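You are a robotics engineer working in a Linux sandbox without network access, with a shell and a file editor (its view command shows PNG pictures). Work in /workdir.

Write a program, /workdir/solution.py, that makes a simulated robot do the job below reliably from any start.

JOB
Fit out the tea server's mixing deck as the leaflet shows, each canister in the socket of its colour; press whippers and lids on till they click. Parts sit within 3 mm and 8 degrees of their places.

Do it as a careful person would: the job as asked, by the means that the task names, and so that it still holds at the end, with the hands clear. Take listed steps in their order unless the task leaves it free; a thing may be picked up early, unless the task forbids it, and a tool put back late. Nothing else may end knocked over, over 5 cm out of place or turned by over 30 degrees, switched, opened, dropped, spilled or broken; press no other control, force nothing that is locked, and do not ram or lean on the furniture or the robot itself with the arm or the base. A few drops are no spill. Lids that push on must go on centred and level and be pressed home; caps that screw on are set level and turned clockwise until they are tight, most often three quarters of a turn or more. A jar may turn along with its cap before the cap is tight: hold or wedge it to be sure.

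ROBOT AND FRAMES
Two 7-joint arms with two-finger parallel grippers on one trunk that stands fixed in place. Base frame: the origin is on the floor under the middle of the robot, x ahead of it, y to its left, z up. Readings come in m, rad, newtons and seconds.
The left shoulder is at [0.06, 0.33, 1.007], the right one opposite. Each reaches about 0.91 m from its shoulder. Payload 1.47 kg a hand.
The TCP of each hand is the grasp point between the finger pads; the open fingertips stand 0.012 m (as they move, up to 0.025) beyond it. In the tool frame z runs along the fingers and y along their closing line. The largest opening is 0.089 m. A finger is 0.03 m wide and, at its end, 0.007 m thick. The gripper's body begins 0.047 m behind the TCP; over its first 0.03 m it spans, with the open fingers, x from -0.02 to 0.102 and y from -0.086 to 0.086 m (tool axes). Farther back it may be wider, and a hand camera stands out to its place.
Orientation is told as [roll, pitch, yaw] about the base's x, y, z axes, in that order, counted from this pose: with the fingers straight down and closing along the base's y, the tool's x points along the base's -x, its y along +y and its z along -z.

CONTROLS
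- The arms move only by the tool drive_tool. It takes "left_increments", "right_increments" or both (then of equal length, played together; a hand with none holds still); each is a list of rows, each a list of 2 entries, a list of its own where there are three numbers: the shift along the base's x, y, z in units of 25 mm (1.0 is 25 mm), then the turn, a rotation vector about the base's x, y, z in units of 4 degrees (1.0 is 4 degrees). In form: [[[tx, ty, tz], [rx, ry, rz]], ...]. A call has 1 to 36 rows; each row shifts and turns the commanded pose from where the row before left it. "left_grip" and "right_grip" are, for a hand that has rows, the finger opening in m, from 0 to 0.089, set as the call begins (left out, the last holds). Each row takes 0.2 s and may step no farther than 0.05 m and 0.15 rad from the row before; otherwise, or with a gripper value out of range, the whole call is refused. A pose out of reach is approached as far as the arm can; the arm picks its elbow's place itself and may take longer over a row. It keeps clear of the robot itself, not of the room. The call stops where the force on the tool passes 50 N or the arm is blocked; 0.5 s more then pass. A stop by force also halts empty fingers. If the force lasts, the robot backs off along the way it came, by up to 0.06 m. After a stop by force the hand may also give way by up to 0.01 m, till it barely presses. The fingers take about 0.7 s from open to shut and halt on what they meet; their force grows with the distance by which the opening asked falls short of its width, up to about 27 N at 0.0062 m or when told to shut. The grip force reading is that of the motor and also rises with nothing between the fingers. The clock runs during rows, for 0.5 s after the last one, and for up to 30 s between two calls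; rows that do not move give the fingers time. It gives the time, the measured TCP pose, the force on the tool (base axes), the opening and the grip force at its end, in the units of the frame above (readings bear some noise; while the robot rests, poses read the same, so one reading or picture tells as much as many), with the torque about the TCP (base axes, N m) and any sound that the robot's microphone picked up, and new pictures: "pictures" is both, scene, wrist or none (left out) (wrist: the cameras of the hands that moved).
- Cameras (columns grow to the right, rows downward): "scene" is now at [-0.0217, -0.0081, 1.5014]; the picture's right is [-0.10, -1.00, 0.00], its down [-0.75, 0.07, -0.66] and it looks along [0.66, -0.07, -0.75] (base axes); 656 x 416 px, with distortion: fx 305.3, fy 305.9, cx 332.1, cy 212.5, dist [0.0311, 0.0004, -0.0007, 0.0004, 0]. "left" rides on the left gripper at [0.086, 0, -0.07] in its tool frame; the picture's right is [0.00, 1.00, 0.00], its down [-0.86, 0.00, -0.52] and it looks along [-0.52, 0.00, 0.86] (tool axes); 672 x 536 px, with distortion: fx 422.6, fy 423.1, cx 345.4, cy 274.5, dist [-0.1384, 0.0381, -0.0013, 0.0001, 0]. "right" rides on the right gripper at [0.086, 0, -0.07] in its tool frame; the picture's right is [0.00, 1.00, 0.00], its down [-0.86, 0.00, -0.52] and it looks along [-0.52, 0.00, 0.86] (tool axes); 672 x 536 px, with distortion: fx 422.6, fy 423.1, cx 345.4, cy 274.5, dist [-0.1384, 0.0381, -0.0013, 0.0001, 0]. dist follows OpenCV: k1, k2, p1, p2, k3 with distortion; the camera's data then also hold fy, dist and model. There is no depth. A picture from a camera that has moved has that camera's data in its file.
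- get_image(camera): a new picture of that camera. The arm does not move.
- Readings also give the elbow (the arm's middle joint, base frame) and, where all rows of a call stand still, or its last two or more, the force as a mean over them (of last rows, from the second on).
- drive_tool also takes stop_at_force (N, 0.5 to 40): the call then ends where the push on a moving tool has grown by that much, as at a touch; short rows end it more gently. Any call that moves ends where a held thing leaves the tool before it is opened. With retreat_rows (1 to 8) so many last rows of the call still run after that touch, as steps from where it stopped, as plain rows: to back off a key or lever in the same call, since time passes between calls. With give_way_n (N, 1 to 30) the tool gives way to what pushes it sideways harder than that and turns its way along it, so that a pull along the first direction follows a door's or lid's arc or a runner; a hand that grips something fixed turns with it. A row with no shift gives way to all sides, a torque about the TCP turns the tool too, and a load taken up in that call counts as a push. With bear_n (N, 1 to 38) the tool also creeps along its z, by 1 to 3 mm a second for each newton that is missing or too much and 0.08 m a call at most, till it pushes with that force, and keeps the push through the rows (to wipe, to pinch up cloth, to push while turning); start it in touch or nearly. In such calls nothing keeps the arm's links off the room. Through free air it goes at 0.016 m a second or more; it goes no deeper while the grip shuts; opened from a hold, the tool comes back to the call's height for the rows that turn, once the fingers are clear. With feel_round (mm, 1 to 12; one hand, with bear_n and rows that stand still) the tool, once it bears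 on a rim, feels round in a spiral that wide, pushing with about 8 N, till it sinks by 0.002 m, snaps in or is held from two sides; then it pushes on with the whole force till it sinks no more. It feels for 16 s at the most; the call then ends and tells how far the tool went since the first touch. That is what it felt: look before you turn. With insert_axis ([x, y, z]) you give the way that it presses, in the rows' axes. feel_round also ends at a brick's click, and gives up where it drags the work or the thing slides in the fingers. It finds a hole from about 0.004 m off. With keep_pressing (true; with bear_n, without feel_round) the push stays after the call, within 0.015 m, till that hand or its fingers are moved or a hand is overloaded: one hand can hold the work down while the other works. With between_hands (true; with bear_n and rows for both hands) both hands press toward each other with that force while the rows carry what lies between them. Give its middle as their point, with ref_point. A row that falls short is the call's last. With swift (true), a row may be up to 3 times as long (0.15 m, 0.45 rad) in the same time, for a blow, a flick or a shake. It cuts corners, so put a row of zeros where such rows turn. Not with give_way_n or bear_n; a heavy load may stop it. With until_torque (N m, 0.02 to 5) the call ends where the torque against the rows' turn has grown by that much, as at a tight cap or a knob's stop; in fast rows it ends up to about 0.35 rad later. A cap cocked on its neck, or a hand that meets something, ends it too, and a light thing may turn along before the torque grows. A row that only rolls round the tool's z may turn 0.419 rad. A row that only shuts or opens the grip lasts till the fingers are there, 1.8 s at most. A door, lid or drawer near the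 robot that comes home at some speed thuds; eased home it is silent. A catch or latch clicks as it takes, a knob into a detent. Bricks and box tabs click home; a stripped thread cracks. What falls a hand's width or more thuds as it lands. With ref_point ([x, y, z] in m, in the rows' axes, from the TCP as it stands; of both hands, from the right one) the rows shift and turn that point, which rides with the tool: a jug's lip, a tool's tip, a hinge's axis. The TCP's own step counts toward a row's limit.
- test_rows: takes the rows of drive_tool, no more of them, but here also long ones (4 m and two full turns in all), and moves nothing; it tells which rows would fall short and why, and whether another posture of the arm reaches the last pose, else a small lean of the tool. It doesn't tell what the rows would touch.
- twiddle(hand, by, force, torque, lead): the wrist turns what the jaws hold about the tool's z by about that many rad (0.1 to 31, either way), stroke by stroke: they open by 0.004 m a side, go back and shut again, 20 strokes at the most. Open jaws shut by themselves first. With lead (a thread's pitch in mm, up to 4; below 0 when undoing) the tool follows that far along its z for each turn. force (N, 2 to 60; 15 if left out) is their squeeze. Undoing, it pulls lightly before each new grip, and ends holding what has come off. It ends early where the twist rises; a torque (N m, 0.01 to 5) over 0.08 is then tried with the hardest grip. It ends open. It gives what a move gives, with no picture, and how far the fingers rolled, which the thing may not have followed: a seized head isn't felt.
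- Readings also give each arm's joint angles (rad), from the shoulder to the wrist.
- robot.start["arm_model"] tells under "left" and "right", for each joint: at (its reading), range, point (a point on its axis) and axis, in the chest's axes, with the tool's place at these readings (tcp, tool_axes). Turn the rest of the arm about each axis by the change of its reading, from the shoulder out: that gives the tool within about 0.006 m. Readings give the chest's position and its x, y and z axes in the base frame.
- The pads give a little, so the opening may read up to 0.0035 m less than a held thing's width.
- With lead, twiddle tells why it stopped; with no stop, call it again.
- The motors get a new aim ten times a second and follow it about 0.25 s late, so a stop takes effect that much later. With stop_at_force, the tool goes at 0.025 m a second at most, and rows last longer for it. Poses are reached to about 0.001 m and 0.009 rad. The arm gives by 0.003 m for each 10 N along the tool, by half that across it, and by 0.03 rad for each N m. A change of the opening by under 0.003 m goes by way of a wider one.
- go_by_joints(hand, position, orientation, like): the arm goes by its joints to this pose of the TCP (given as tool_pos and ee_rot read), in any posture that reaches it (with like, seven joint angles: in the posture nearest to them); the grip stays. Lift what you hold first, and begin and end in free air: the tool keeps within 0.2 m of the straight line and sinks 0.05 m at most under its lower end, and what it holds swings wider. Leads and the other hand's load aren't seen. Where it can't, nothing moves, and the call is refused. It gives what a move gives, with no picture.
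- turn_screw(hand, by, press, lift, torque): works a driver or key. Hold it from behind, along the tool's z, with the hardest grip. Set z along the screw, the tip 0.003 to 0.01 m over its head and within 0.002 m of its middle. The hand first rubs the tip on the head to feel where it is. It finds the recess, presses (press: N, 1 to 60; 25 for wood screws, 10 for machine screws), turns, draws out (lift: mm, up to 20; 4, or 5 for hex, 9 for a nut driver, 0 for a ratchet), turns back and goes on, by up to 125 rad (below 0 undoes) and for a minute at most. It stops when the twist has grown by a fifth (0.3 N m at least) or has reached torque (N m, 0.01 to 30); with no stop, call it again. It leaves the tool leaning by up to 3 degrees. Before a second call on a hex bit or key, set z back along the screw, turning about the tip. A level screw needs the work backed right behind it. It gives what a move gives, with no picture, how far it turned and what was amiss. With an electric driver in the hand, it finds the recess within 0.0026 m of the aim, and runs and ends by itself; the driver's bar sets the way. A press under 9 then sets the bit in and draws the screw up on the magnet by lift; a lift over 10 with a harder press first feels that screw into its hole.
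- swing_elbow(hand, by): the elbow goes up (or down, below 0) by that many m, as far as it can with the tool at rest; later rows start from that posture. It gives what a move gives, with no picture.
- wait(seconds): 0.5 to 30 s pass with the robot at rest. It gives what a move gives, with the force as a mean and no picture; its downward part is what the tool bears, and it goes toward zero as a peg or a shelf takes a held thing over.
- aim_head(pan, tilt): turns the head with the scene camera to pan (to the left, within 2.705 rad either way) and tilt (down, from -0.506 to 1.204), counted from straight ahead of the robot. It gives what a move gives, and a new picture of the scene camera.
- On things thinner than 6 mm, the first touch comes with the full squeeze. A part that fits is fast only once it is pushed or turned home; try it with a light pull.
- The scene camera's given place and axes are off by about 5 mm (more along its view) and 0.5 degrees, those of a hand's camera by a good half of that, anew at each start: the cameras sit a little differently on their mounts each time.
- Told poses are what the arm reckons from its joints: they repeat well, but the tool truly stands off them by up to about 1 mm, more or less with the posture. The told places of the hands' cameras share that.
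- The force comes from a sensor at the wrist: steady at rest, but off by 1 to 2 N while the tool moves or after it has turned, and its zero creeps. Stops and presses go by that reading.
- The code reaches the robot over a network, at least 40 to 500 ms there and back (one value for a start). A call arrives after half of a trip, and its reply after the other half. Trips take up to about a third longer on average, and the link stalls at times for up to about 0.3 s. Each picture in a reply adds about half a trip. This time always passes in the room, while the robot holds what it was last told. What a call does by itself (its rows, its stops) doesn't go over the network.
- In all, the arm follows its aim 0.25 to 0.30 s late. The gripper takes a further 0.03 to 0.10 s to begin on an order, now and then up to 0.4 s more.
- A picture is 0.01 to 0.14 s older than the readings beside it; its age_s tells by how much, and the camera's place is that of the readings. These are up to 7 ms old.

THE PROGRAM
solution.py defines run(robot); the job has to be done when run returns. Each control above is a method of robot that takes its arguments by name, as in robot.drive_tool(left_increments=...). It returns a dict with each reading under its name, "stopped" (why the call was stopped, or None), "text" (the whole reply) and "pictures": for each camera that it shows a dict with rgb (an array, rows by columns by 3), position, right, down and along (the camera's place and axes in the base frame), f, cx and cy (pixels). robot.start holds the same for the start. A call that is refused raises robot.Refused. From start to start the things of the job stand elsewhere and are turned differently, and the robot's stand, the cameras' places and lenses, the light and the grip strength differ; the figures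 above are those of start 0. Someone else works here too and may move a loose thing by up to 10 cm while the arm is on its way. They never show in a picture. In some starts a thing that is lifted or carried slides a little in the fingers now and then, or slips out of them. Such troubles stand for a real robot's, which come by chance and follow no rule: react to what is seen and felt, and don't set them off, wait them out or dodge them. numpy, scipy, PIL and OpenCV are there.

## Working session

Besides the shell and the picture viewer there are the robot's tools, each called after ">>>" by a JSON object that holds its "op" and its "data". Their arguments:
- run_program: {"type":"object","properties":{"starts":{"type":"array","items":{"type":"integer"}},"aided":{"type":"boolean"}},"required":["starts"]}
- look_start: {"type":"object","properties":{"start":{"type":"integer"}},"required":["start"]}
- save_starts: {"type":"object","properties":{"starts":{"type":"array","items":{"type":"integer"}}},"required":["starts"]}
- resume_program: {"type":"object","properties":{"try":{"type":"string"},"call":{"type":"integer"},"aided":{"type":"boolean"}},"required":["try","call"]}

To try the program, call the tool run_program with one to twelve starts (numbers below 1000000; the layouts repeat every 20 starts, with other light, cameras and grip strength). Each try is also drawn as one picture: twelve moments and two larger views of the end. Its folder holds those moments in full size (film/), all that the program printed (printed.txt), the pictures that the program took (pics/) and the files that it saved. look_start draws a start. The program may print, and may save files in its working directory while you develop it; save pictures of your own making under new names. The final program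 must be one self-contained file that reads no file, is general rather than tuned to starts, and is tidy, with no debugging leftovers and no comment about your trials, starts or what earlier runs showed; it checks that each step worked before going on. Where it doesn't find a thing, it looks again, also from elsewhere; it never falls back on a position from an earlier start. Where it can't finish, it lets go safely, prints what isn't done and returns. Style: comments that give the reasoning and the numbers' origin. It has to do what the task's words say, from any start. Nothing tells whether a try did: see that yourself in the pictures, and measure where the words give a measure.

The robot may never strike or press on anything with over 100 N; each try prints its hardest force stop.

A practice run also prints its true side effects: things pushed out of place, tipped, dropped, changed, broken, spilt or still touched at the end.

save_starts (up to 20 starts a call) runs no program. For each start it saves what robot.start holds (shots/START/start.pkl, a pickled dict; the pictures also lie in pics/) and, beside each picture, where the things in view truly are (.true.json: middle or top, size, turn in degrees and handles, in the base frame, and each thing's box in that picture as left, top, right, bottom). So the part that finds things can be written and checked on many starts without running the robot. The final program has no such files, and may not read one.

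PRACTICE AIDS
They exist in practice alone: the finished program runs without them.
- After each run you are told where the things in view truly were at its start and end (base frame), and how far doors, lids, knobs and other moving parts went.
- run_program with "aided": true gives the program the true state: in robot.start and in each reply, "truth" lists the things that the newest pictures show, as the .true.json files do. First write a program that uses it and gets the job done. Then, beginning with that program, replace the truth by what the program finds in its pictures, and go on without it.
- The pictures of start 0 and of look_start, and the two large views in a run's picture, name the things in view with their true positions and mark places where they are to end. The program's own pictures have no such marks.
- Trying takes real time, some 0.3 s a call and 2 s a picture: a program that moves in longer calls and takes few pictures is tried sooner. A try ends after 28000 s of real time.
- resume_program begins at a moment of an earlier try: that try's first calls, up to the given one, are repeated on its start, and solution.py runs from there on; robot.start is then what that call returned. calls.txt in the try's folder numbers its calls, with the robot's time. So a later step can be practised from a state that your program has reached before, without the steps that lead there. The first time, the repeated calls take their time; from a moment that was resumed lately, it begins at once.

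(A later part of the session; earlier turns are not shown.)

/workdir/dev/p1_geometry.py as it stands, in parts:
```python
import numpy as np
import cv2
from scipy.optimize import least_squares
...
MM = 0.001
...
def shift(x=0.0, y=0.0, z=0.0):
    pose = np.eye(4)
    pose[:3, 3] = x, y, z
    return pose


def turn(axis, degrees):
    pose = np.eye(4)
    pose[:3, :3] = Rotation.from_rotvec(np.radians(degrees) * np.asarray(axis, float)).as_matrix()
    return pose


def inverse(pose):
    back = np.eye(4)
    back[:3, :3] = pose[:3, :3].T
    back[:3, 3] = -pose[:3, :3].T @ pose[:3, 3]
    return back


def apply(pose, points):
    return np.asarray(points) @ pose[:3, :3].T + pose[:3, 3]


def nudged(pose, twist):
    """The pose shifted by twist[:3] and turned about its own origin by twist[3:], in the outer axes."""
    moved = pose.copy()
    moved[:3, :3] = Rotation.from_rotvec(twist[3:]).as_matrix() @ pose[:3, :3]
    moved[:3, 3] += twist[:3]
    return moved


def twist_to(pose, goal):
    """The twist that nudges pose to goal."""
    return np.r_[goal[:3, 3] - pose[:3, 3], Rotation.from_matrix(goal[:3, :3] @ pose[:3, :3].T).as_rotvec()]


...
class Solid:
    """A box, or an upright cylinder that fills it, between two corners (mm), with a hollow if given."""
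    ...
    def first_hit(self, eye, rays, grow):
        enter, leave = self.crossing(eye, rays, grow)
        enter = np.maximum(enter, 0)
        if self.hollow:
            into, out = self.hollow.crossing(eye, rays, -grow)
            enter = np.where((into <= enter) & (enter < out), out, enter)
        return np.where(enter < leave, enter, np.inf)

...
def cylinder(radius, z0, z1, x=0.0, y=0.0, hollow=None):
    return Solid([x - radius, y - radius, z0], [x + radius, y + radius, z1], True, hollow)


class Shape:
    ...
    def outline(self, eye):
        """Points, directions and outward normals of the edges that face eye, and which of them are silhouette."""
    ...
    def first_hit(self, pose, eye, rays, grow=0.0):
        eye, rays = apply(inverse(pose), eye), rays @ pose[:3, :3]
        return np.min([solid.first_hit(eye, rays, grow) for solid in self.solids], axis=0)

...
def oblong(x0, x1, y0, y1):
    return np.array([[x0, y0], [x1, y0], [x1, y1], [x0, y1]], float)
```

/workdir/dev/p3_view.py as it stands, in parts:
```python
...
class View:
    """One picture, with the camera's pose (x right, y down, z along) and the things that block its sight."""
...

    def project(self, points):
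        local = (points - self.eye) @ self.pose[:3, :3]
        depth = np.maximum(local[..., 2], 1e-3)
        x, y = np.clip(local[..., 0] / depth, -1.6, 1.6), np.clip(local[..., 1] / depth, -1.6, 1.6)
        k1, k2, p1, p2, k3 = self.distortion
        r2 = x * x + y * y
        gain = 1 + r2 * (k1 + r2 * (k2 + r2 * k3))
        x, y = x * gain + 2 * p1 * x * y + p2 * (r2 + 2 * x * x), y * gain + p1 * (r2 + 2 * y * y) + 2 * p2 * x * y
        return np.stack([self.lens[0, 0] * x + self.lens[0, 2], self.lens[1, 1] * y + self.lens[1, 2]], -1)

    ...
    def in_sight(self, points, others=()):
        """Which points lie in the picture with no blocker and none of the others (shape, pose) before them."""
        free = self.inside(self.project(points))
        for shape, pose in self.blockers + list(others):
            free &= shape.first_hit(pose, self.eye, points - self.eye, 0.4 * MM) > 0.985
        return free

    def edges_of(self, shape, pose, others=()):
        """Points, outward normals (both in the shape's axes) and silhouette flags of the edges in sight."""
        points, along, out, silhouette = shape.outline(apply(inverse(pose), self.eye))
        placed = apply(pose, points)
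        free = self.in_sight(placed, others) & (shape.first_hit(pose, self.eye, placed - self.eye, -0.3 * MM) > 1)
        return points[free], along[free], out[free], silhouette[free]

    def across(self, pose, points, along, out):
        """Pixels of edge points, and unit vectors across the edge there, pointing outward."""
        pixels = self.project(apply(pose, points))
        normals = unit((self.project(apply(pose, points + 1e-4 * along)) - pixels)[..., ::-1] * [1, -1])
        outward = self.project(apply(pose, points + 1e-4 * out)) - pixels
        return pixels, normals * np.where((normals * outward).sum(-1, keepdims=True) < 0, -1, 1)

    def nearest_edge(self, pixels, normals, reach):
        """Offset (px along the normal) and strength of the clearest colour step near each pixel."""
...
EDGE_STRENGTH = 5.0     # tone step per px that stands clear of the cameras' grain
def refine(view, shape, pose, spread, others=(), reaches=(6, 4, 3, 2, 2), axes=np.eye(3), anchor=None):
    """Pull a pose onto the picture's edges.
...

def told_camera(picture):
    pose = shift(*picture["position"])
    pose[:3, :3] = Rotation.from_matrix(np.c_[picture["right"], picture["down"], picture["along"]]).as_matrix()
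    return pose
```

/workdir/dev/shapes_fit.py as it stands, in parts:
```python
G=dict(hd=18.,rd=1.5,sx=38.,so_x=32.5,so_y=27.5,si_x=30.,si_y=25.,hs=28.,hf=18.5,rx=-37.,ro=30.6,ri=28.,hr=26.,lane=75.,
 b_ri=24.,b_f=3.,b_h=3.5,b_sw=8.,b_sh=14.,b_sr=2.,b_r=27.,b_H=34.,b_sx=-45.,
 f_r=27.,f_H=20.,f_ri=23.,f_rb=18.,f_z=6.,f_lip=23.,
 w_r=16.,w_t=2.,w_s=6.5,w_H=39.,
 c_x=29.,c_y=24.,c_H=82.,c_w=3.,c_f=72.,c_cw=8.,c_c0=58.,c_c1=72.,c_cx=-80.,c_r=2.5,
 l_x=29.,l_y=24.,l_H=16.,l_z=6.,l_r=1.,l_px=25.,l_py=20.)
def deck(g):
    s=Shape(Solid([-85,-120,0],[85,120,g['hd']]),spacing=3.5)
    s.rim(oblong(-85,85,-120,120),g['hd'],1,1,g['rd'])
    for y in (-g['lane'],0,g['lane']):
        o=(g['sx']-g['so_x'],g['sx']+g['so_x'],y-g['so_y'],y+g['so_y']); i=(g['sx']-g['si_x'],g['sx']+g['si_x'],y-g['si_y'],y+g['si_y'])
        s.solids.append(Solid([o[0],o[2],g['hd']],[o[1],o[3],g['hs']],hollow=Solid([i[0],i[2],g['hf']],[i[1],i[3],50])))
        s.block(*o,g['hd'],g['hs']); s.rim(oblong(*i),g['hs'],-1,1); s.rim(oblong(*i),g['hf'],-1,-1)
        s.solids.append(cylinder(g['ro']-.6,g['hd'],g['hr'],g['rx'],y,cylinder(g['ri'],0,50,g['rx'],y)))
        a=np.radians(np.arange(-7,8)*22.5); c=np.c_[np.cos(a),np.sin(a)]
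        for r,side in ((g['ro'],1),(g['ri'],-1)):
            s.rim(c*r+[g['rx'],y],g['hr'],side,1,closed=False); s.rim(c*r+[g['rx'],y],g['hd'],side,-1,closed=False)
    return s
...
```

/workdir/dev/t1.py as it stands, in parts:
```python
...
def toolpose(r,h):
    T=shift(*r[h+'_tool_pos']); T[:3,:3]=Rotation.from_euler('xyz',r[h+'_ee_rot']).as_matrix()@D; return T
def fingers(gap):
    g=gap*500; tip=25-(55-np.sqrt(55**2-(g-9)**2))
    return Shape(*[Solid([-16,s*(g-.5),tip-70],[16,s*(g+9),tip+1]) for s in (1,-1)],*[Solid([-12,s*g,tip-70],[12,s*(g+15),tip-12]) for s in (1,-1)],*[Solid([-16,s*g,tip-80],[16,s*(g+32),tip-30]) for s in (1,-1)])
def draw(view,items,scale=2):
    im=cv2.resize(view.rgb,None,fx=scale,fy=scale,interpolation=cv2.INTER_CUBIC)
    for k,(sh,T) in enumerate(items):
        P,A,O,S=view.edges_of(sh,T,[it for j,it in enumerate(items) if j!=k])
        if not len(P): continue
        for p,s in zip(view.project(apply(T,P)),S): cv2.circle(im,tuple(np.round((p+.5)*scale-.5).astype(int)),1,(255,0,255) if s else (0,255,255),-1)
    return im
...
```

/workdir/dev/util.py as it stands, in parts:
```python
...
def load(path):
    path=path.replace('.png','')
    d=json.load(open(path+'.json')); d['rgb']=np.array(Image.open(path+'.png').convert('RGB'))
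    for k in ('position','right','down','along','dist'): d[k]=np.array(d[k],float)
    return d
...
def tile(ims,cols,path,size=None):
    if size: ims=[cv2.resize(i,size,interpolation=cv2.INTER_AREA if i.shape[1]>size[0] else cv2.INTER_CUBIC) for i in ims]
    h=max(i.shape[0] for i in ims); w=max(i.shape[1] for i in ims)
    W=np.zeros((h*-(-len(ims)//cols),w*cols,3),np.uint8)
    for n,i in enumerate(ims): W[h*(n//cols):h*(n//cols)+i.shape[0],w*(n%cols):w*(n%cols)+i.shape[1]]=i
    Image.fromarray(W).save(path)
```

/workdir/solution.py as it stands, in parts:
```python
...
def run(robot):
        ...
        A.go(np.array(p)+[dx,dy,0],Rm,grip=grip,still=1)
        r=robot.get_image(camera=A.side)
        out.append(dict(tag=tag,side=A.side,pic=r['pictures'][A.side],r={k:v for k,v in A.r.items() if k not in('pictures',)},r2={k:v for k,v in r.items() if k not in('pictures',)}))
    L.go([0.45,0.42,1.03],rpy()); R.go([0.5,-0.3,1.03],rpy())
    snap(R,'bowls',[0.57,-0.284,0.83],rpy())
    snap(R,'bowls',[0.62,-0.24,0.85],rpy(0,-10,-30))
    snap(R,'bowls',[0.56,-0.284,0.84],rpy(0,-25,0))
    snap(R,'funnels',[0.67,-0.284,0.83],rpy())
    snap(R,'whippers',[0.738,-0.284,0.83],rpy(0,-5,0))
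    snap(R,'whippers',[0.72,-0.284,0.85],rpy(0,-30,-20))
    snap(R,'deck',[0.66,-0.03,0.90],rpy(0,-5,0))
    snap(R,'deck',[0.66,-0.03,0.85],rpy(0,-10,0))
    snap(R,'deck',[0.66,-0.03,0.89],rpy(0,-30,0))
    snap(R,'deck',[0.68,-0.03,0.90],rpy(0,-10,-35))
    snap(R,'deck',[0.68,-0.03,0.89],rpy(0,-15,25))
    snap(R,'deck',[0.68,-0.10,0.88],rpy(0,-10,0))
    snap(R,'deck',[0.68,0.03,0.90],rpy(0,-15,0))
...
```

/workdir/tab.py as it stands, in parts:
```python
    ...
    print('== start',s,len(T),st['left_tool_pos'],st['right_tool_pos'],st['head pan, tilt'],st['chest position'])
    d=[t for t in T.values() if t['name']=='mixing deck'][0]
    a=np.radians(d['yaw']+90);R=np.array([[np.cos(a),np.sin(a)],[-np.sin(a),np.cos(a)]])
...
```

View /workdir/pics/a.png

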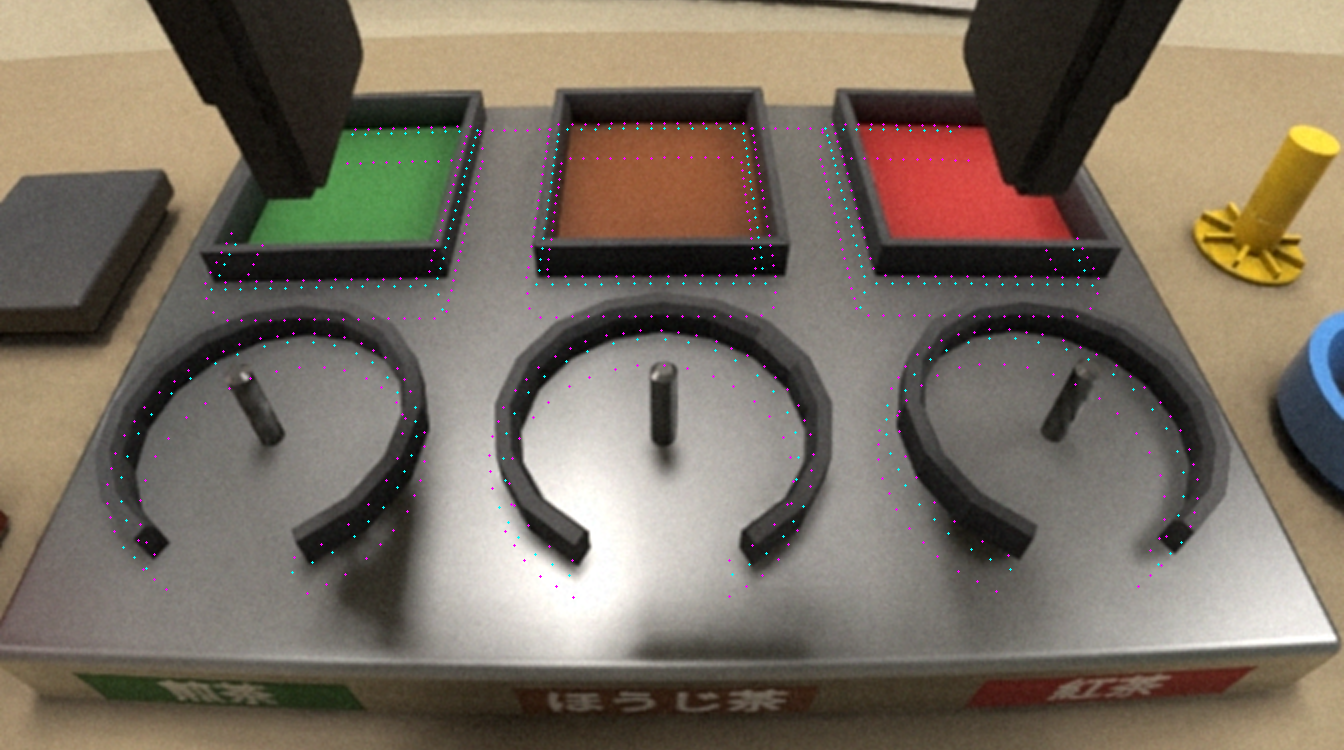

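```bash
cd /workdir/dev; python3 - <<'E'
s=open('p3_view.py').read()
s=s.replace('''    def project(self, points):''','''    @cached_property
    def ridges(self):
        """For eight directions across an edge: how near each pixel lies to a clear edge (0 to 1)."""
        gx, gy = (cv2.Sobel(self.tone, cv2.CV_32F, *order, scale=1 / 8) for order in ((1, 0), (0, 1)))
        xx, xy, yy = (gx * gx).sum(2), (gx * gy).sum(2), (gy * gy).sum(2)
        maps = []
        for angle in np.arange(8) * np.pi / 8:
            c, s = np.float32(np.cos(angle)), np.float32(np.sin(angle))
            square = np.maximum(c * c * xx + 2 * c * s * xy + s * s * yy, 0)
            slope = np.sqrt(square)
            ahead, behind = (cv2.warpAffine(slope, np.float32([[1, 0, k * c], [0, 1, k * s]]), slope.shape[::-1])
                             for k in (1, -1))
            crest = (slope >= ahead) & (slope >= behind) & (square > 0.8 * (xx + yy))
            clear = crest * np.clip(slope / EDGE_STRENGTH - 0.4, 0, 1)
            maps.append(np.minimum(3.0 * cv2.GaussianBlur(clear, (0, 0), 1.3), 1))
        return np.array(maps)

    def project(self, points):''')
s=s.replace('''def told_camera''','''def grid(*ranges):
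    """Every combination of the given values (mm), as rows in m."""
    return np.stack(np.meshgrid(*ranges), -1).reshape(-1, len(ranges)) * MM


def search(view, shape, poses, shifts, others=(), most=160):
    """For each pose, the shift that lays most of its edges on the picture's: (score, pose), best first."""
    found = []
    height, width = view.rgb.shape[:2]
    for pose in poses:
        edges = view.edges_of(shape, pose, others)
        if len(edges[0]) < 12:
            continue
        points, along, out, silhouette = (column[::1 + len(column) // most] for column in edges)
        _, normals = view.across(pose, points, along, out)
        direction = np.round(np.arctan2(normals[:, 1], normals[:, 0]) * 8 / np.pi).astype(int) % 8
        pixels = np.round(view.project(apply(pose, points) + shifts[:, None])).astype(int)
        nearness = view.ridges[direction, pixels[..., 1].clip(0, height - 1), pixels[..., 0].clip(0, width - 1)]
        weight = np.where(silhouette, 1, 0.5)
        scores = nearness @ weight / (weight.sum() + 5)
        found.append((scores.max(), shift(*shifts[scores.argmax()]) @ pose))
    return sorted(found, key=lambda entry: -entry[0])


def told_camera''')
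open('p3_view.py','w').write(s)
s=open('p1_geometry.py').read().replace("import numpy as np\n","from functools import cached_property\n\nimport numpy as np\n",1)
open('p1_geometry.py','w').write(s)
E
cat > t2.py <<'E'
from t1 import *
import time,json
def joint(items,builder,keys,G,rounds=(4,3,2,2),free=6):
    """items: [view, pose]; every view gets its own pose; geometry shared"""
    for reach in rounds:
        sh=builder(G); H=np.zeros((len(keys),len(keys))); b=np.zeros(len(keys)); res=[]
        pert=[builder({**G,k:G[k]+.01}) for k in keys]
        for it in items:
            V=it[0]; it[1],q,n=refine(V,sh,it[1],it[2],reaches=(reach,reach),others=it[3]); T=it[1]
            eye=apply(inverse(T),V.eye); P,A,O,S=sh.outline(eye); W=apply(T,P)
            ok=V.in_sight(W,it[3])&(sh.first_hit(T,V.eye,W-V.eye,-.3*MM)>1)
            px,nm=V.across(T,P[ok],A[ok],O[ok]); off,st=V.nearest_edge(px,nm,reach)
            w=np.clip(st/EDGE_STRENGTH-.6,0,1)*np.where(S[ok],1,.5)/(1+(off/(.4*reach))**2)**2
            Jp=np.stack([((V.project(apply(nudged(T,s),P[ok]))-px)*nm).sum(1)/1e-5 for s in np.eye(6)*1e-5],1)
            Jg=[]
            for s2 in pert:
                P2=s2.outline(eye)[0]
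                if len(P2)!=len(P) or np.abs(P2-P).max()>1e-4: Jg=None;break
                Jg.append(((V.project(apply(T,P2[ok]))-px)*nm).sum(1)/.01)
            if Jg is None: continue
            Jg=np.array(Jg).T
            App=Jp.T@(Jp*w[:,None])+np.diag(np.array(it[2])**-2.); Apg=Jp.T@(Jg*w[:,None])
            H+=Jg.T@(Jg*w[:,None])-Apg.T@np.linalg.solve(App,Apg); b+=Jg.T@(w*off)-Apg.T@np.linalg.solve(App,Jp.T@(w*off)); res.append(q)
        d=np.linalg.solve(H+np.eye(len(keys))*2,b)
        for k,x in zip(keys,d): G[k]+=x
        print(reach,len(res),round(np.mean(res),3),end=' | ')
    print({k:round(float(G[k]),2) for k in keys})
def views(tags):
    for s in (1,17):
        d=pickle.load(open(f'../runs/006_start{s}/data.pkl','rb'))
        for v in d['views']:
            if v['tag'] in tags:
                V=View(v['pic'],told_camera(v['pic']),[(fingers(v['r'][v['side']+'_finger_gap']),toolpose(v['r'],v['side']))]); V.v=v; V.s=s
                yield V,d['truth']
def true_pose(t):
    T=shift(*t['centre'][:2],.75)@turn(Z,t['yaw']+90)
    return T@shift({'mixing bowl':.009}.get(t['name'],.0255 if t['name'].endswith('canister') else 0))
if __name__=='__main__':
    items=[]
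    for V,truth in views(['deck']):
        T0=true_pose(truth[0]); t=time.time(); r=np.arange(-9,9.1,1.5)
        sc,T=search(V,deck(G),[T0],grid(r,r,r))[0]
        T,q,n=refine(V,deck(G),T,[.01,.01,.01,.02,.02,.02]); items.append([V,T,[.01,.01,.01,.02,.02,.02],()])
    keys='hd sx so_x so_y si_x si_y hs hf rx ro ri hr lane'.split()[1:]
    joint(items,deck,keys,G,(4,3,3,2,2,2))
    for V,T,*_ in items: print(V.s,V.v['side'],(twist_to(true_pose(dict(name='',centre=[.695,-.03] if V.s==17 else [.691,-.016],yaw=-90 if V.s==17 else -91)),T)*1e3).round(1))
    tile([draw(items[12][0],[(deck(G),items[12][1])])[::-1,::-1][150:900]],1,'../pics/a.png')
    json.dump(G,open('G.json','w'))
E
time python3 t2.py
```

```text
4 22 0.675 | 3 22 0.839 | 3 22 0.85 | 2 22 0.862 | 2 22 0.864 | 2 22 0.866 | {'sx': 38.52, 'so_x': 31.96, 'so_y': 27.54, 'si_x': 29.5, 'si_y': 25.1, 'hs': 26.89, 'hf': 17.15, 'rx': -37.54, 'ro': 30.66, 'ri': 27.59, 'hr': 26.25, 'lane': 75.01}
1 right [ -4.   -0.1  10.    0.8 -12.4  -1.6]
1 right [ -4.3  -0.1   7.6   0.3 -11.3  -2.4]
1 right [ -5.4  -0.1   7.5   0.5 -10.5  -1.7]
1 right [ -2.6   2.3   9.4   1.3 -13.5  -0.5]
1 right [ -3.2  -1.8   8.7  -0.9 -12.8  -3.3]
1 right [ -3.3  -2.8   8.6  -1.2 -12.5  -3.1]
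1 right [ -3.7   2.5   9.1   2.1 -14.1  -0.1]
1 left [-2.6  1.1 11.1  0.2 -9.6 -1.4]
1 left [-3.9 -0.8 10.2 -0.6 -7.  -1.6]
1 left [-3.4  0.6 11.2  0.8 -9.3 -1.5]
1 left [-3.4 -1.4 11.5 -0.7 -7.7 -1.2]
17 right [  1.   -3.3   9.9  -4.9 -12.2   0.5]
17 right [  0.6  -2.3   8.   -5.1 -13.1   0.3]
17 right [ -0.4  -2.6   9.2  -5.4 -10.9  -0.8]
17 right [ -0.5  -2.4   9.4  -5.8 -10.1  -1.3]
17 right [  2.3  -2.8   9.4  -5.  -15.4  -0.6]
17 right [  1.3  -5.    8.9  -6.7 -12.5  -0.8]
17 right [  1.4  -2.6   9.5  -5.3 -12.4   0.3]
17 left [-0.5  3.8  6.3  7.  -8.4  1. ]
17 left [-1.3  1.3  5.9  6.  -6.   0.9]
17 left [ -0.5   2.2   6.5   7.  -11.2   0.9]
17 left [-1.5  2.1  7.1  4.  -6.   1.5]
real	0m14.710s
user	0m11.642s
sys	0m1.113s
```

View /workdir/pics/a.png

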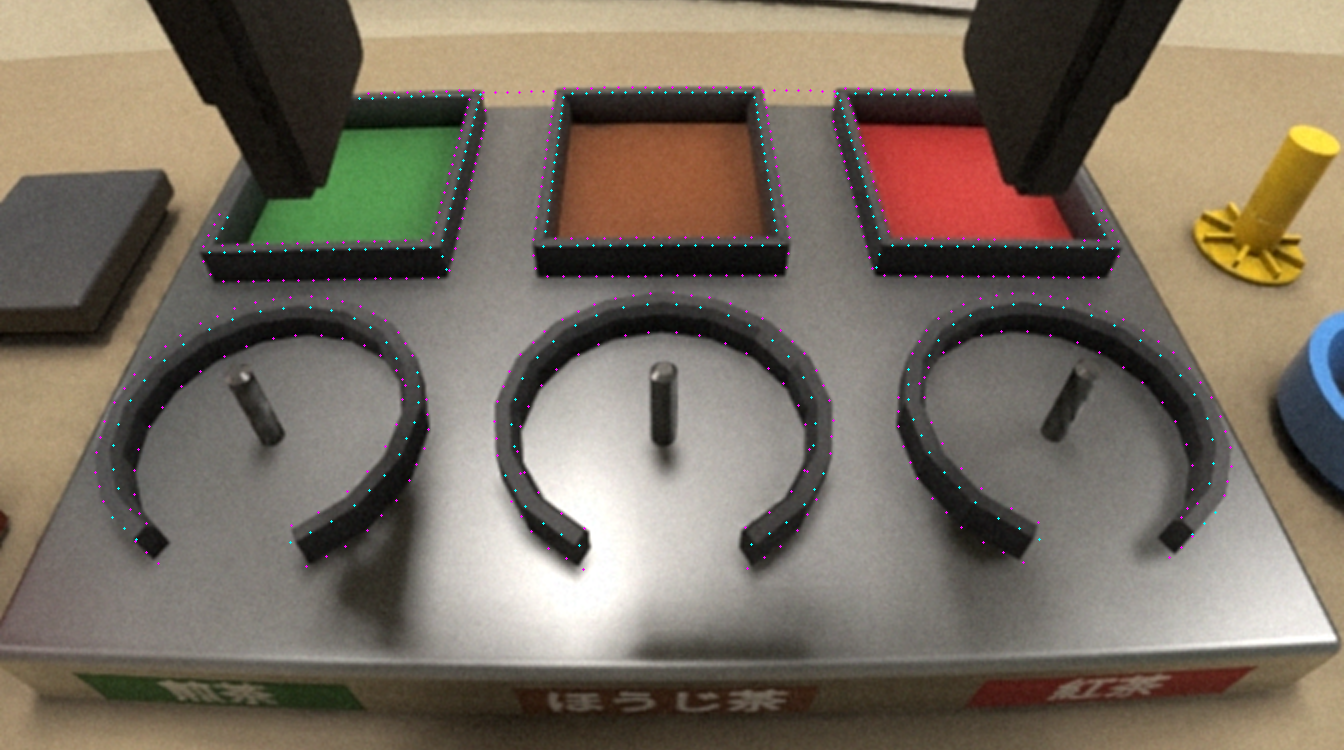

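```bash
cd /workdir/dev; python3 - <<'E'
s=open('shapes_fit.py').read()
s=s.replace("    s.rim(oblong(-85,85,-120,120),g['hd'],1,1,g['rd'])\n","    if g.get('slab'): s.rim(oblong(g['x0'],g['x1'],-g['y1'],g['y1']),g['hd'],1,1,g['rd'])\n")
open('shapes_fit.py','w').write(s)
E
cat > t3.py <<'E'
from t2 import *
G.update(json.load(open('G.json')))
items=[]
for V,truth in views(['deck']):
    T0=true_pose(truth[0]); r=np.arange(-9,9.1,1.5)
    sc,T=search(V,deck(G),[T0@shift(z=.008)],grid(r,r,r))[0]
    T,q,n=refine(V,deck(G),T,[.01,.01,.01,.02,.02,.02]); items.append([V,T,[.01,.01,.01,.05,.05,.05],()]); V.T0=T0
joint(items,deck,'sx so_x so_y si_x si_y hs hf ro ri hr'.split(),G,(3,3,2,2,2))
groups=sorted({(V.s,V.v['side']) for V,*_ in items})
for mode in ('cam','tool'):
  def res(x,show=False):
    out=[]
    for V,T,*_ in items:
        k=groups.index((V.s,V.v['side'])); e=x[2+10*k:12+10*k]
        M=inverse(V.pose)@T@shift(z=.018); M[:3,3]*=x[0]
        C=V.pose if mode=='cam' else toolpose(V.v['r'],V.v['side'])@np.array([[0,-.856,-.517,.086],[1,0,0,0],[0,-.517,.856,-.07],[0,0,0,1]])
        D=C@nudged(np.eye(4),e[:6])@M
        tw=twist_to(nudged(V.T0@shift(z=.018),[e[6],e[7],e[8],0,x[1],e[9]]),D); out.append(tw*[1e3,1e3,1e3,500,500,500])
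        if show: print(V.s,V.v['side'],(tw*1e3).round(1))
    return np.r_[np.concatenate(out),x[2:]*30]
  x=least_squares(res,np.r_[1,0,np.zeros(40)]).x; print(mode,x[:2],'rms',np.std(res(x)[:-40].reshape(-1,6),0)); print((x[2:].reshape(4,10)*1e3).round(1))
  if mode=='cam': res(x,True)
json.dump(G,open('G.json','w'))
E
python3 t3.py
```

```text
3 22 0.867 | 3 22 0.868 | 2 22 0.87 | 2 22 0.868 | 2 22 0.865 | {'sx': 38.54, 'so_x': 31.92, 'so_y': 27.54, 'si_x': 29.45, 'si_y': 25.1, 'hs': 26.88, 'hf': 17.15, 'ro': 30.66, 'ri': 27.34, 'hr': 26.35}
cam [ 1.04   -0.0137] rms [0.09   0.0838 0.1214 0.3863 0.7076 0.2959]
[[ 0.4 -5.2  2.8 -3.8  2.7 -1.9  0.9 -0.2 -0.8  1.6]
 [ 0.  -0.8  1.6  1.  -0.1 -0.6  1.  -0.1  0.6 -1.4]
 [ 0.  -1.8 -3.3 -4.  -4.2 -4.3  1.2  0.3  1.2  0.7]
 [ 1.5 -3.2 -1.1  0.4  3.   4.8  2.5 -0.2  1.5 -1.3]]
1 right [-0.2 -0.1  0.1  0.4 -0.7  0.4]
1 right [-0.1 -0.   0.1 -0.5  1.5 -0.7]
1 right [-0.1 -0.1  0.1  0.   2.3  0.1]
1 right [ 0.1  0.  -0.1  1.1 -1.7  1.1]
1 right [ 0.1  0.  -0.  -1.2 -0.8 -1.2]
1 right [ 0.1 -0.1 -0.2 -1.5 -0.4 -1.1]
1 right [ 0.1  0.2  0.   1.2 -1.7  1.3]
1 left [ 0.  -0.1 -0.   0.2 -0.9 -0.1]
1 left [-0.1  0.2  0.2 -0.7  2.5 -0.1]
1 left [ 0.  -0.   0.1 -1.  -0.6  0.1]
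1 left [ 0.  -0.  -0.3  1.2 -0.   0. ]
17 right [ 0.1 -0.   0.1  0.9 -1.2  0.3]
17 right [-0.1 -0.  -0.1  0.1 -0.3 -0.2]
17 right [0.  0.  0.1 0.1 2.3 0.6]
17 right [-0.1  0.1  0.2 -0.1  2.3  0.1]
17 right [ 0.  -0.1 -0.2  0.5 -1.  -0. ]
17 right [-0.1  0.1  0.  -1.1 -0.7 -0.8]
17 right [ 0.1 -0.  -0.1 -0.1 -1.2  0. ]
17 left [-0.1  0.1 -0.   0.7 -0.8  0.2]
17 left [-0.1 -0.   0.1 -0.3  2.3 -0.4]
17 left [ 0.1 -0.  -0.1 -0.7 -0.5  0.1]
17 left [ 0.1  0.  -0.   0.4 -0.7  0.1]
tool [ 1.0419 -0.0137] rms [0.1679 0.1819 0.2366 0.4659 0.7516 0.4856]
[[ 0.8 -4.   1.6 -4.7 -0.1 -0.4  2.   0.2  0.8 -1.2]
 [-0.1 -0.3  0.3  0.4  0.4 -2.8  1.5 -0.7  2.7  0.5]
 [ 1.  -3.6 -1.6 -4.2 -6.3 -4.   2.1  0.2 -1.4 -0.9]
 [ 1.1 -2.7 -1.8  0.2  4.7  1.5  2.1 -0.7  3.4  2.8]]
```

```bash
cd /workdir/dev; python3 - <<'E'
s=open('shapes_fit.py').read()
s=s.replace("s.rim(oblong(*i),g['hf'],-1,-1)\n        s.solids.append(cylinder","f=(g['sx']-g['sf_x'],g['sx']+g['sf_x'],y-g['sf_y'],y+g['sf_y']); s.rim(oblong(*f),g['hf'],-1,-1)\n        s.solids.append(cylinder")
s=s.replace("for r,side in ((g['ro'],1),(g['ri'],-1)):","for r,r2,side in ((g['ro'],g['ro2'],1),(g['ri'],g['ri2'],-1)):").replace("s.rim(c*r+[g['rx'],y],g['hd'],side,-1,closed=False)","s.rim(c*r2+[g['rx'],y],g['hd'],side,-1,closed=False)")
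s=s.replace("[i[0],i[2],g['hf']],[i[1],i[3],50]","[i[0],i[2],g['hd']-2],[i[1],i[3],50]").replace("Solid([-85,-120,0],[85,120,g['hd']])","Solid([-85,-120,0],[85,120,g['hd']-1])").replace("cylinder(g['ro']-.6,g['hd'],g['hr'],g['rx'],y,cylinder(g['ri'],0,50,g['rx'],y))","cylinder(g['ro']-.6,g['hd'],g['hr'],g['rx'],y,cylinder(g['ri']+.2,0,50,g['rx'],y))")
open('shapes_fit.py','w').write(s)
import json
G=json.load(open('G.json'))
for k in 'sx so_x so_y si_x si_y rx ro ri lane'.split(): G[k]*=1.04
G.update(hs=28,hr=26,hf=18.3,sf_x=G['si_x']-.7,sf_y=G['si_y']-.7,ro2=G['ro'],ri2=G['ri']-.3,ri=G['ri']+.6,lane=78.)
json.dump(G,open('G.json','w'))
E
sed -i "s/T0@shift(z=.008)/T0/; s/'sx so_x so_y si_x si_y hs hf ro ri hr'/'sx so_x so_y si_x si_y hs hf ro ri hr sf_x sf_y ro2 ri2'/; s/if mode=='cam': res(x,True)/break/; s/(3,3,2,2,2))/(3,3,2,2,2,2,2))/" t3.py; cat >> t3.py <<'E'
V,T=items[12][:2]
G2={**G,'slab':1,'x0':-85,'x1':85,'y1':120}
im=draw(V,[(deck(G2),T)],4)[::-1,::-1]; V,T=items[1][:2]; im2=draw(V,[(deck(G2),T)],4)[::-1,::-1]
tile([im[400:1700,1000:2000],im2[400:1700,1000:2000]],2,'../pics/a.png')
E
python3 t3.py
```

```text
3 22 0.813 | 3 22 0.934 | 2 22 0.94 | 2 22 0.941 | 2 22 0.942 | 2 22 0.942 | 2 22 0.942 | {'sx': 39.89, 'so_x': 33.46, 'so_y': 28.65, 'si_x': 30.86, 'si_y': 26.1, 'hs': 27.11, 'hf': 17.9, 'ro': 32.07, 'ri': 29.13, 'hr': 25.63, 'sf_x': 29.8, 'sf_y': 24.75, 'ro2': 32.01, 'ri2': 27.8}
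cam [ 1.0007 -0.0048] rms [0.0848 0.0789 0.1024 0.2054 0.3071 0.1918]
[[ 0.5 -3.1  1.6 -0.1 -0.5  0.3  0.9 -0.7  1.5 -1.9]
 [ 0.2 -0.8  1.6  1.4 -0.7 -0.3  1.2 -0.1  0.8 -1.9]
 [ 0.2 -1.  -3.6 -2.2 -6.  -2.7  1.3  0.1  2.1 -1.7]
 [ 1.5 -2.9 -1.   2.   2.9  4.8  2.8 -0.2  1.8 -1.5]]
```

View /workdir/pics/a.png

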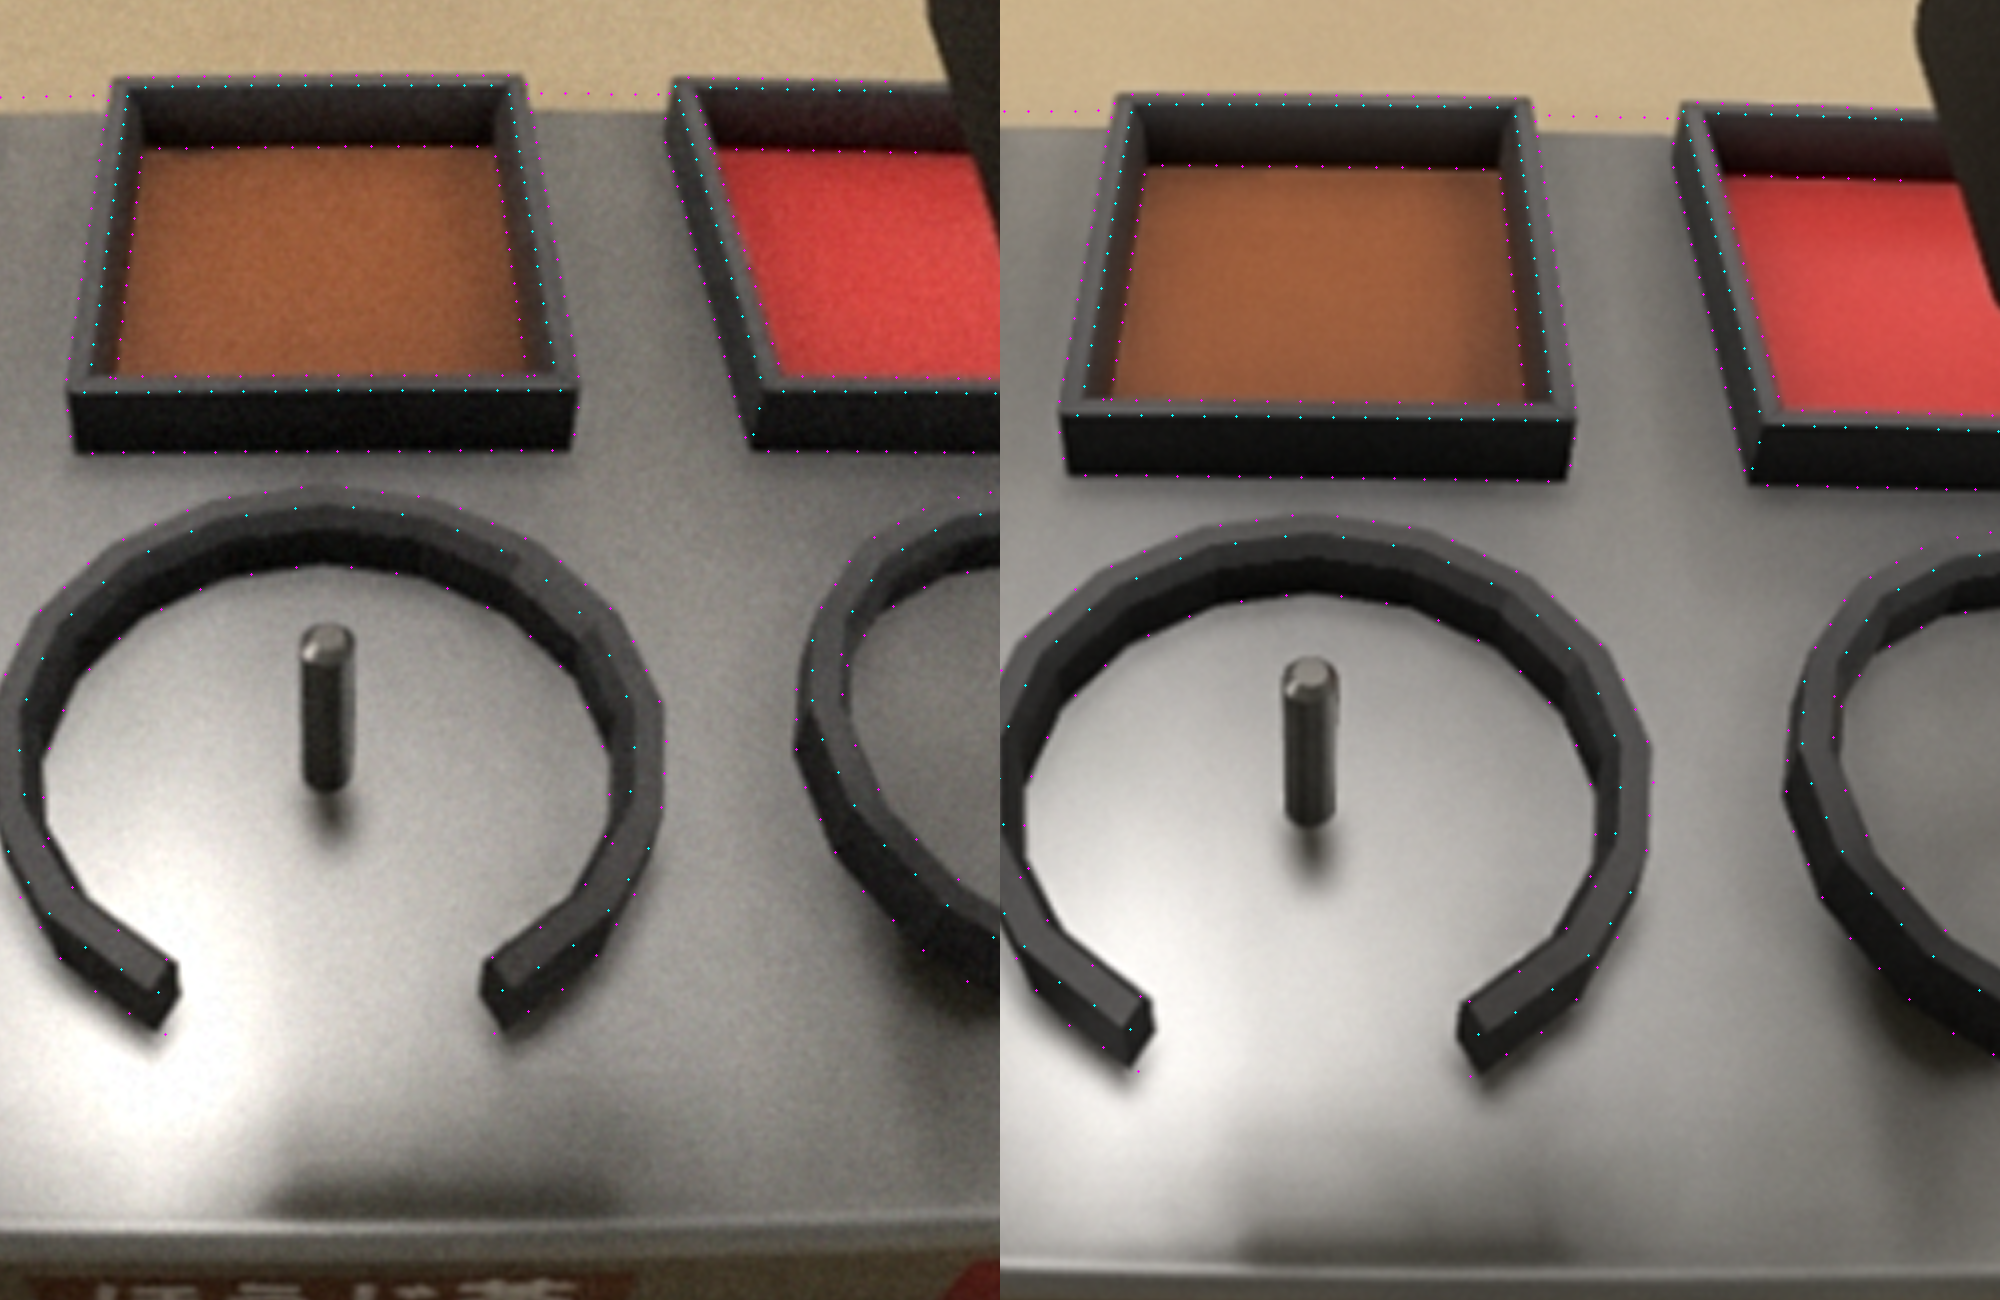

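```bash
cd /workdir/dev; python3 - <<'E'
s=open('shapes_fit.py').read()
s=s.replace("s.rim(oblong(*i),g['hs'],-1,1); f=","s.rim(oblong(*i),g['hs'],-1,1,g['s_rd']); f=")
s=s.replace("s.rim(c*r+[g['rx'],y],g['hr'],side,1,closed=False)","s.rim(c*r+[g['rx'],y],g['hr'],side,1,g['r_rd'] if side<0 else 0,closed=False)")
s=s.replace("((g['ro'],g['ro2'],1),(g['ri'],g['ri2'],-1))","((g['ro'],g['ro'],1),(g['ri2'],g['ri2'],-1))").replace("cylinder(g['ri']+.2,0,50","cylinder(g['ri2']+.6,0,50")
s=s.replace("i=(g['sx']-g['si_x'],g['sx']+g['si_x'],y-g['si_y'],y+g['si_y'])","i=(g['sx']-g['sf_x'],g['sx']+g['sf_x'],y-g['sf_y'],y+g['sf_y'])").replace("[i[0],i[2],g['hd']-2],[i[1],i[3],50]","[i[0]-.6,i[2]-.6,g['hd']-2],[i[1]+.6,i[3]+.6,50]")
open('shapes_fit.py','w').write(s)
import json
G=json.load(open('G.json'))
for k in 'hd hs hf hr'.split(): G[k]+=2
G['sx']+=2; G['rx']+=2; G.update(s_rd=2,r_rd=2,slab=0,x0=-85,x1=85,y1=120)
json.dump(G,open('G.json','w'))
E
cat > t4.py <<'E'
from t2 import *
G.update(json.load(open('G.json')))
items=[]
for V,truth in views(['deck']):
    T0=true_pose(truth[0]); r=np.arange(-9,9.1,1.5)
    sc,T=search(V,deck(G),[T0],grid(r,r,r))[0]
    T,q,n=refine(V,deck(G),T,[.01,.01,.01,.02,.02,.02]); items.append([V,T,[.01,.01,.01,.05,.05,.05],()]); V.T0=T0
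joint(items,deck,'sx so_x so_y hs hf ro hr sf_x sf_y ri2 s_rd r_rd'.split(),G,(3,3,2,2,2,2))
G2={**G,'slab':1}; joint([list(i) for i in items],deck,'x1 y1'.split(),G2,(5,4,3,2,2))
groups=sorted({(V.s,V.v['side']) for V,*_ in items})
def res(x):
    out=[]
    for V,T,*_ in items:
        k=groups.index((V.s,V.v['side'])); e=x[2+10*k:12+10*k]
        M=inverse(V.pose)@T
        D=V.pose@nudged(np.eye(4),e[:6])@M
        tw=twist_to(nudged(V.T0,[e[6],e[7],x[0],0,x[1],e[9]]),D); out.append(tw*[1e3,1e3,1e3,500,500,500])
    return np.r_[np.concatenate(out),x[2:]*30]
x=least_squares(res,np.zeros(42)).x; print(x[:2],'rms',np.std(res(x)[:-40].reshape(-1,6),0)); print((x[2:].reshape(4,10)*1e3).round(1))
E={g:nudged(np.eye(4),x[2+10*k:8+10*k]) for k,g in enumerate(groups)}
pickle.dump(E,open('E.pkl','wb'))
json.dump(G,open('G.json','w'))
E
cat > t5.py <<'E'
from t2 import *
G.update(json.load(open('G.json'))); E=pickle.load(open('E.pkl','rb'))
B={'mixing bowl':bowl,'blue funnel':funnel,'yellow whipper':whipper,'canister lid':lid,'mixing deck':deck}
bof=lambda n:B.get(n,canister)
items={}; allv=[]
for V,truth in views(['bowls','funnels','whippers','cans','lids']):
    V=View(V.v['pic'],V.pose@E[V.s,V.v['side']],V.blockers); allv.append(V); V.items=[]
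    sh=[(bof(t['name'])(G),true_pose(t)) for t in truth if 'board' not in t['name']]
    for k,t in enumerate([t for t in truth if 'board' not in t['name']]):
        if 'deck' in t['name']: continue
        oth=[s for j,s in enumerate(sh) if j!=k and np.linalg.norm(s[1][:3,3]-sh[k][1][:3,3])<.16]
        n=len(V.edges_of(*sh[k],oth)[0]); n0=len(sh[k][0].outline(apply(inverse(sh[k][1]),V.eye))[0])
        if n<.4*n0 or np.linalg.norm(V.eye-sh[k][1][:3,3])>.25: continue
        r=np.arange(-3,3.1,1); T=search(V,sh[k][0],[sh[k][1]],grid(r,r,[0]),oth)[0][1]
        it=[V,T,[.01,.01,.00002,.0003,.0003,.01],oth]; items.setdefault(bof(t['name']),[]).append(it); V.items.append((bof(t['name']),it))
for b,keys in ((bowl,'b_ri b_f b_h b_sw b_sh b_sr b_r b_H b_sx'),(funnel,'f_r f_H f_ri f_rb f_z'),(whipper,'w_r w_t w_s w_H'),(canister,'c_x c_y c_H c_w c_f c_cw c_c0 c_c1 c_cx c_r'),(lid,'l_x l_y l_H l_z l_r')):
    joint(items[b],b,keys.split(),G,(6,5,4,3,2,2,2))
json.dump(G,open('G2.json','w'))
f=lambda V,s:draw(V,[(b(G),it[1]) for b,it in V.items],3)[::-1,::-1][s]
tile([f(allv[12],np.s_[300:1100,700:1350]),f(allv[15],np.s_[150:950,700:1350]),f(allv[18],np.s_[350:1200,700:1350])],3,'../pics/a.png')
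E
python3 t4.py; python3 t5.py
```

```text
3 22 0.933 | 3 22 0.942 | 2 22 0.95 | 2 22 0.95 | 2 22 0.95 | 2 22 0.95 | {'sx': 41.86, 'so_x': 33.44, 'so_y': 28.66, 'hs': 29.09, 'hf': 19.91, 'ro': 32.06, 'hr': 27.6, 'sf_x': 29.76, 'sf_y': 24.73, 'ri2': 27.79, 's_rd': 3.31, 'r_rd': 2.64}
5 22 0.805 | 4 22 0.903 | 3 22 0.933 | 2 22 0.941 | 2 22 0.942 | {'x1': 82.74, 'y1': 118.95}
[-0.0005 -0.0057] rms [0.1131 0.0768 0.1046 0.2704 0.3311 0.2098]
[[ 0.6 -3.3  1.7 -0.8 -1.   0.3 -1.  -0.6  0.  -2.3]
 [ 0.1 -0.4  1.2  0.9 -0.9 -0.2 -0.7 -0.2  0.  -2.1]
 [ 0.2 -1.7 -3.1 -2.7 -5.6 -3.4 -0.7  0.3 -0.  -0.9]
 [ 1.5 -3.3 -0.6  1.4  3.   4.8  1.  -0.2  0.  -1.3]]
6 18 0.716 | 5 19 0.832 | 4 19 0.889 | 3 19 0.894 | 2 19 0.897 | 2 19 0.902 | 2 19 0.901 | {'b_ri': 24.35, 'b_f': 4.13, 'b_h': 3.75, 'b_sw': 8.02, 'b_sh': 12.01, 'b_sr': 3.09, 'b_r': 26.84, 'b_H': 34.0, 'b_sx': -44.54}
6 27 0.736 | 5 27 0.898 | 4 27 0.939 | 3 27 0.949 | 2 27 0.949 | 2 26 0.949 | 2 26 0.948 | {'f_r': 26.88, 'f_H': 19.58, 'f_ri': 22.74, 'f_rb': 16.73, 'f_z': 5.52}
6 15 0.678 | 5 15 0.873 | 4 15 0.898 | 3 15 0.916 | 2 15 0.929 | 2 15 0.927 | 2 15 0.926 | {'w_r': 15.91, 'w_t': 1.75, 'w_s': 6.3, 'w_H': 38.1}
6 16 0.601 | 5 16 0.837 | 4 16 0.881 | 3 16 0.912 | 2 16 0.917 | 2 16 0.921 | 2 16 0.92 | {'c_x': 29.05, 'c_y': 24.0, 'c_H': 80.02, 'c_w': 2.94, 'c_f': 71.1, 'c_cw': 9.05, 'c_c0': 56.36, 'c_c1': 71.97, 'c_cx': -80.13, 'c_r': 4.91}
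6 12 0.706 | 5 12 0.771 | 4 12 0.86 | 3 12 0.833 | 2 12 0.823 | 2 12 0.83 | 2 12 0.83 | {'l_x': 30.03, 'l_y': 23.88, 'l_H': 17.06, 'l_z': 4.21, 'l_r': 3.5}
```

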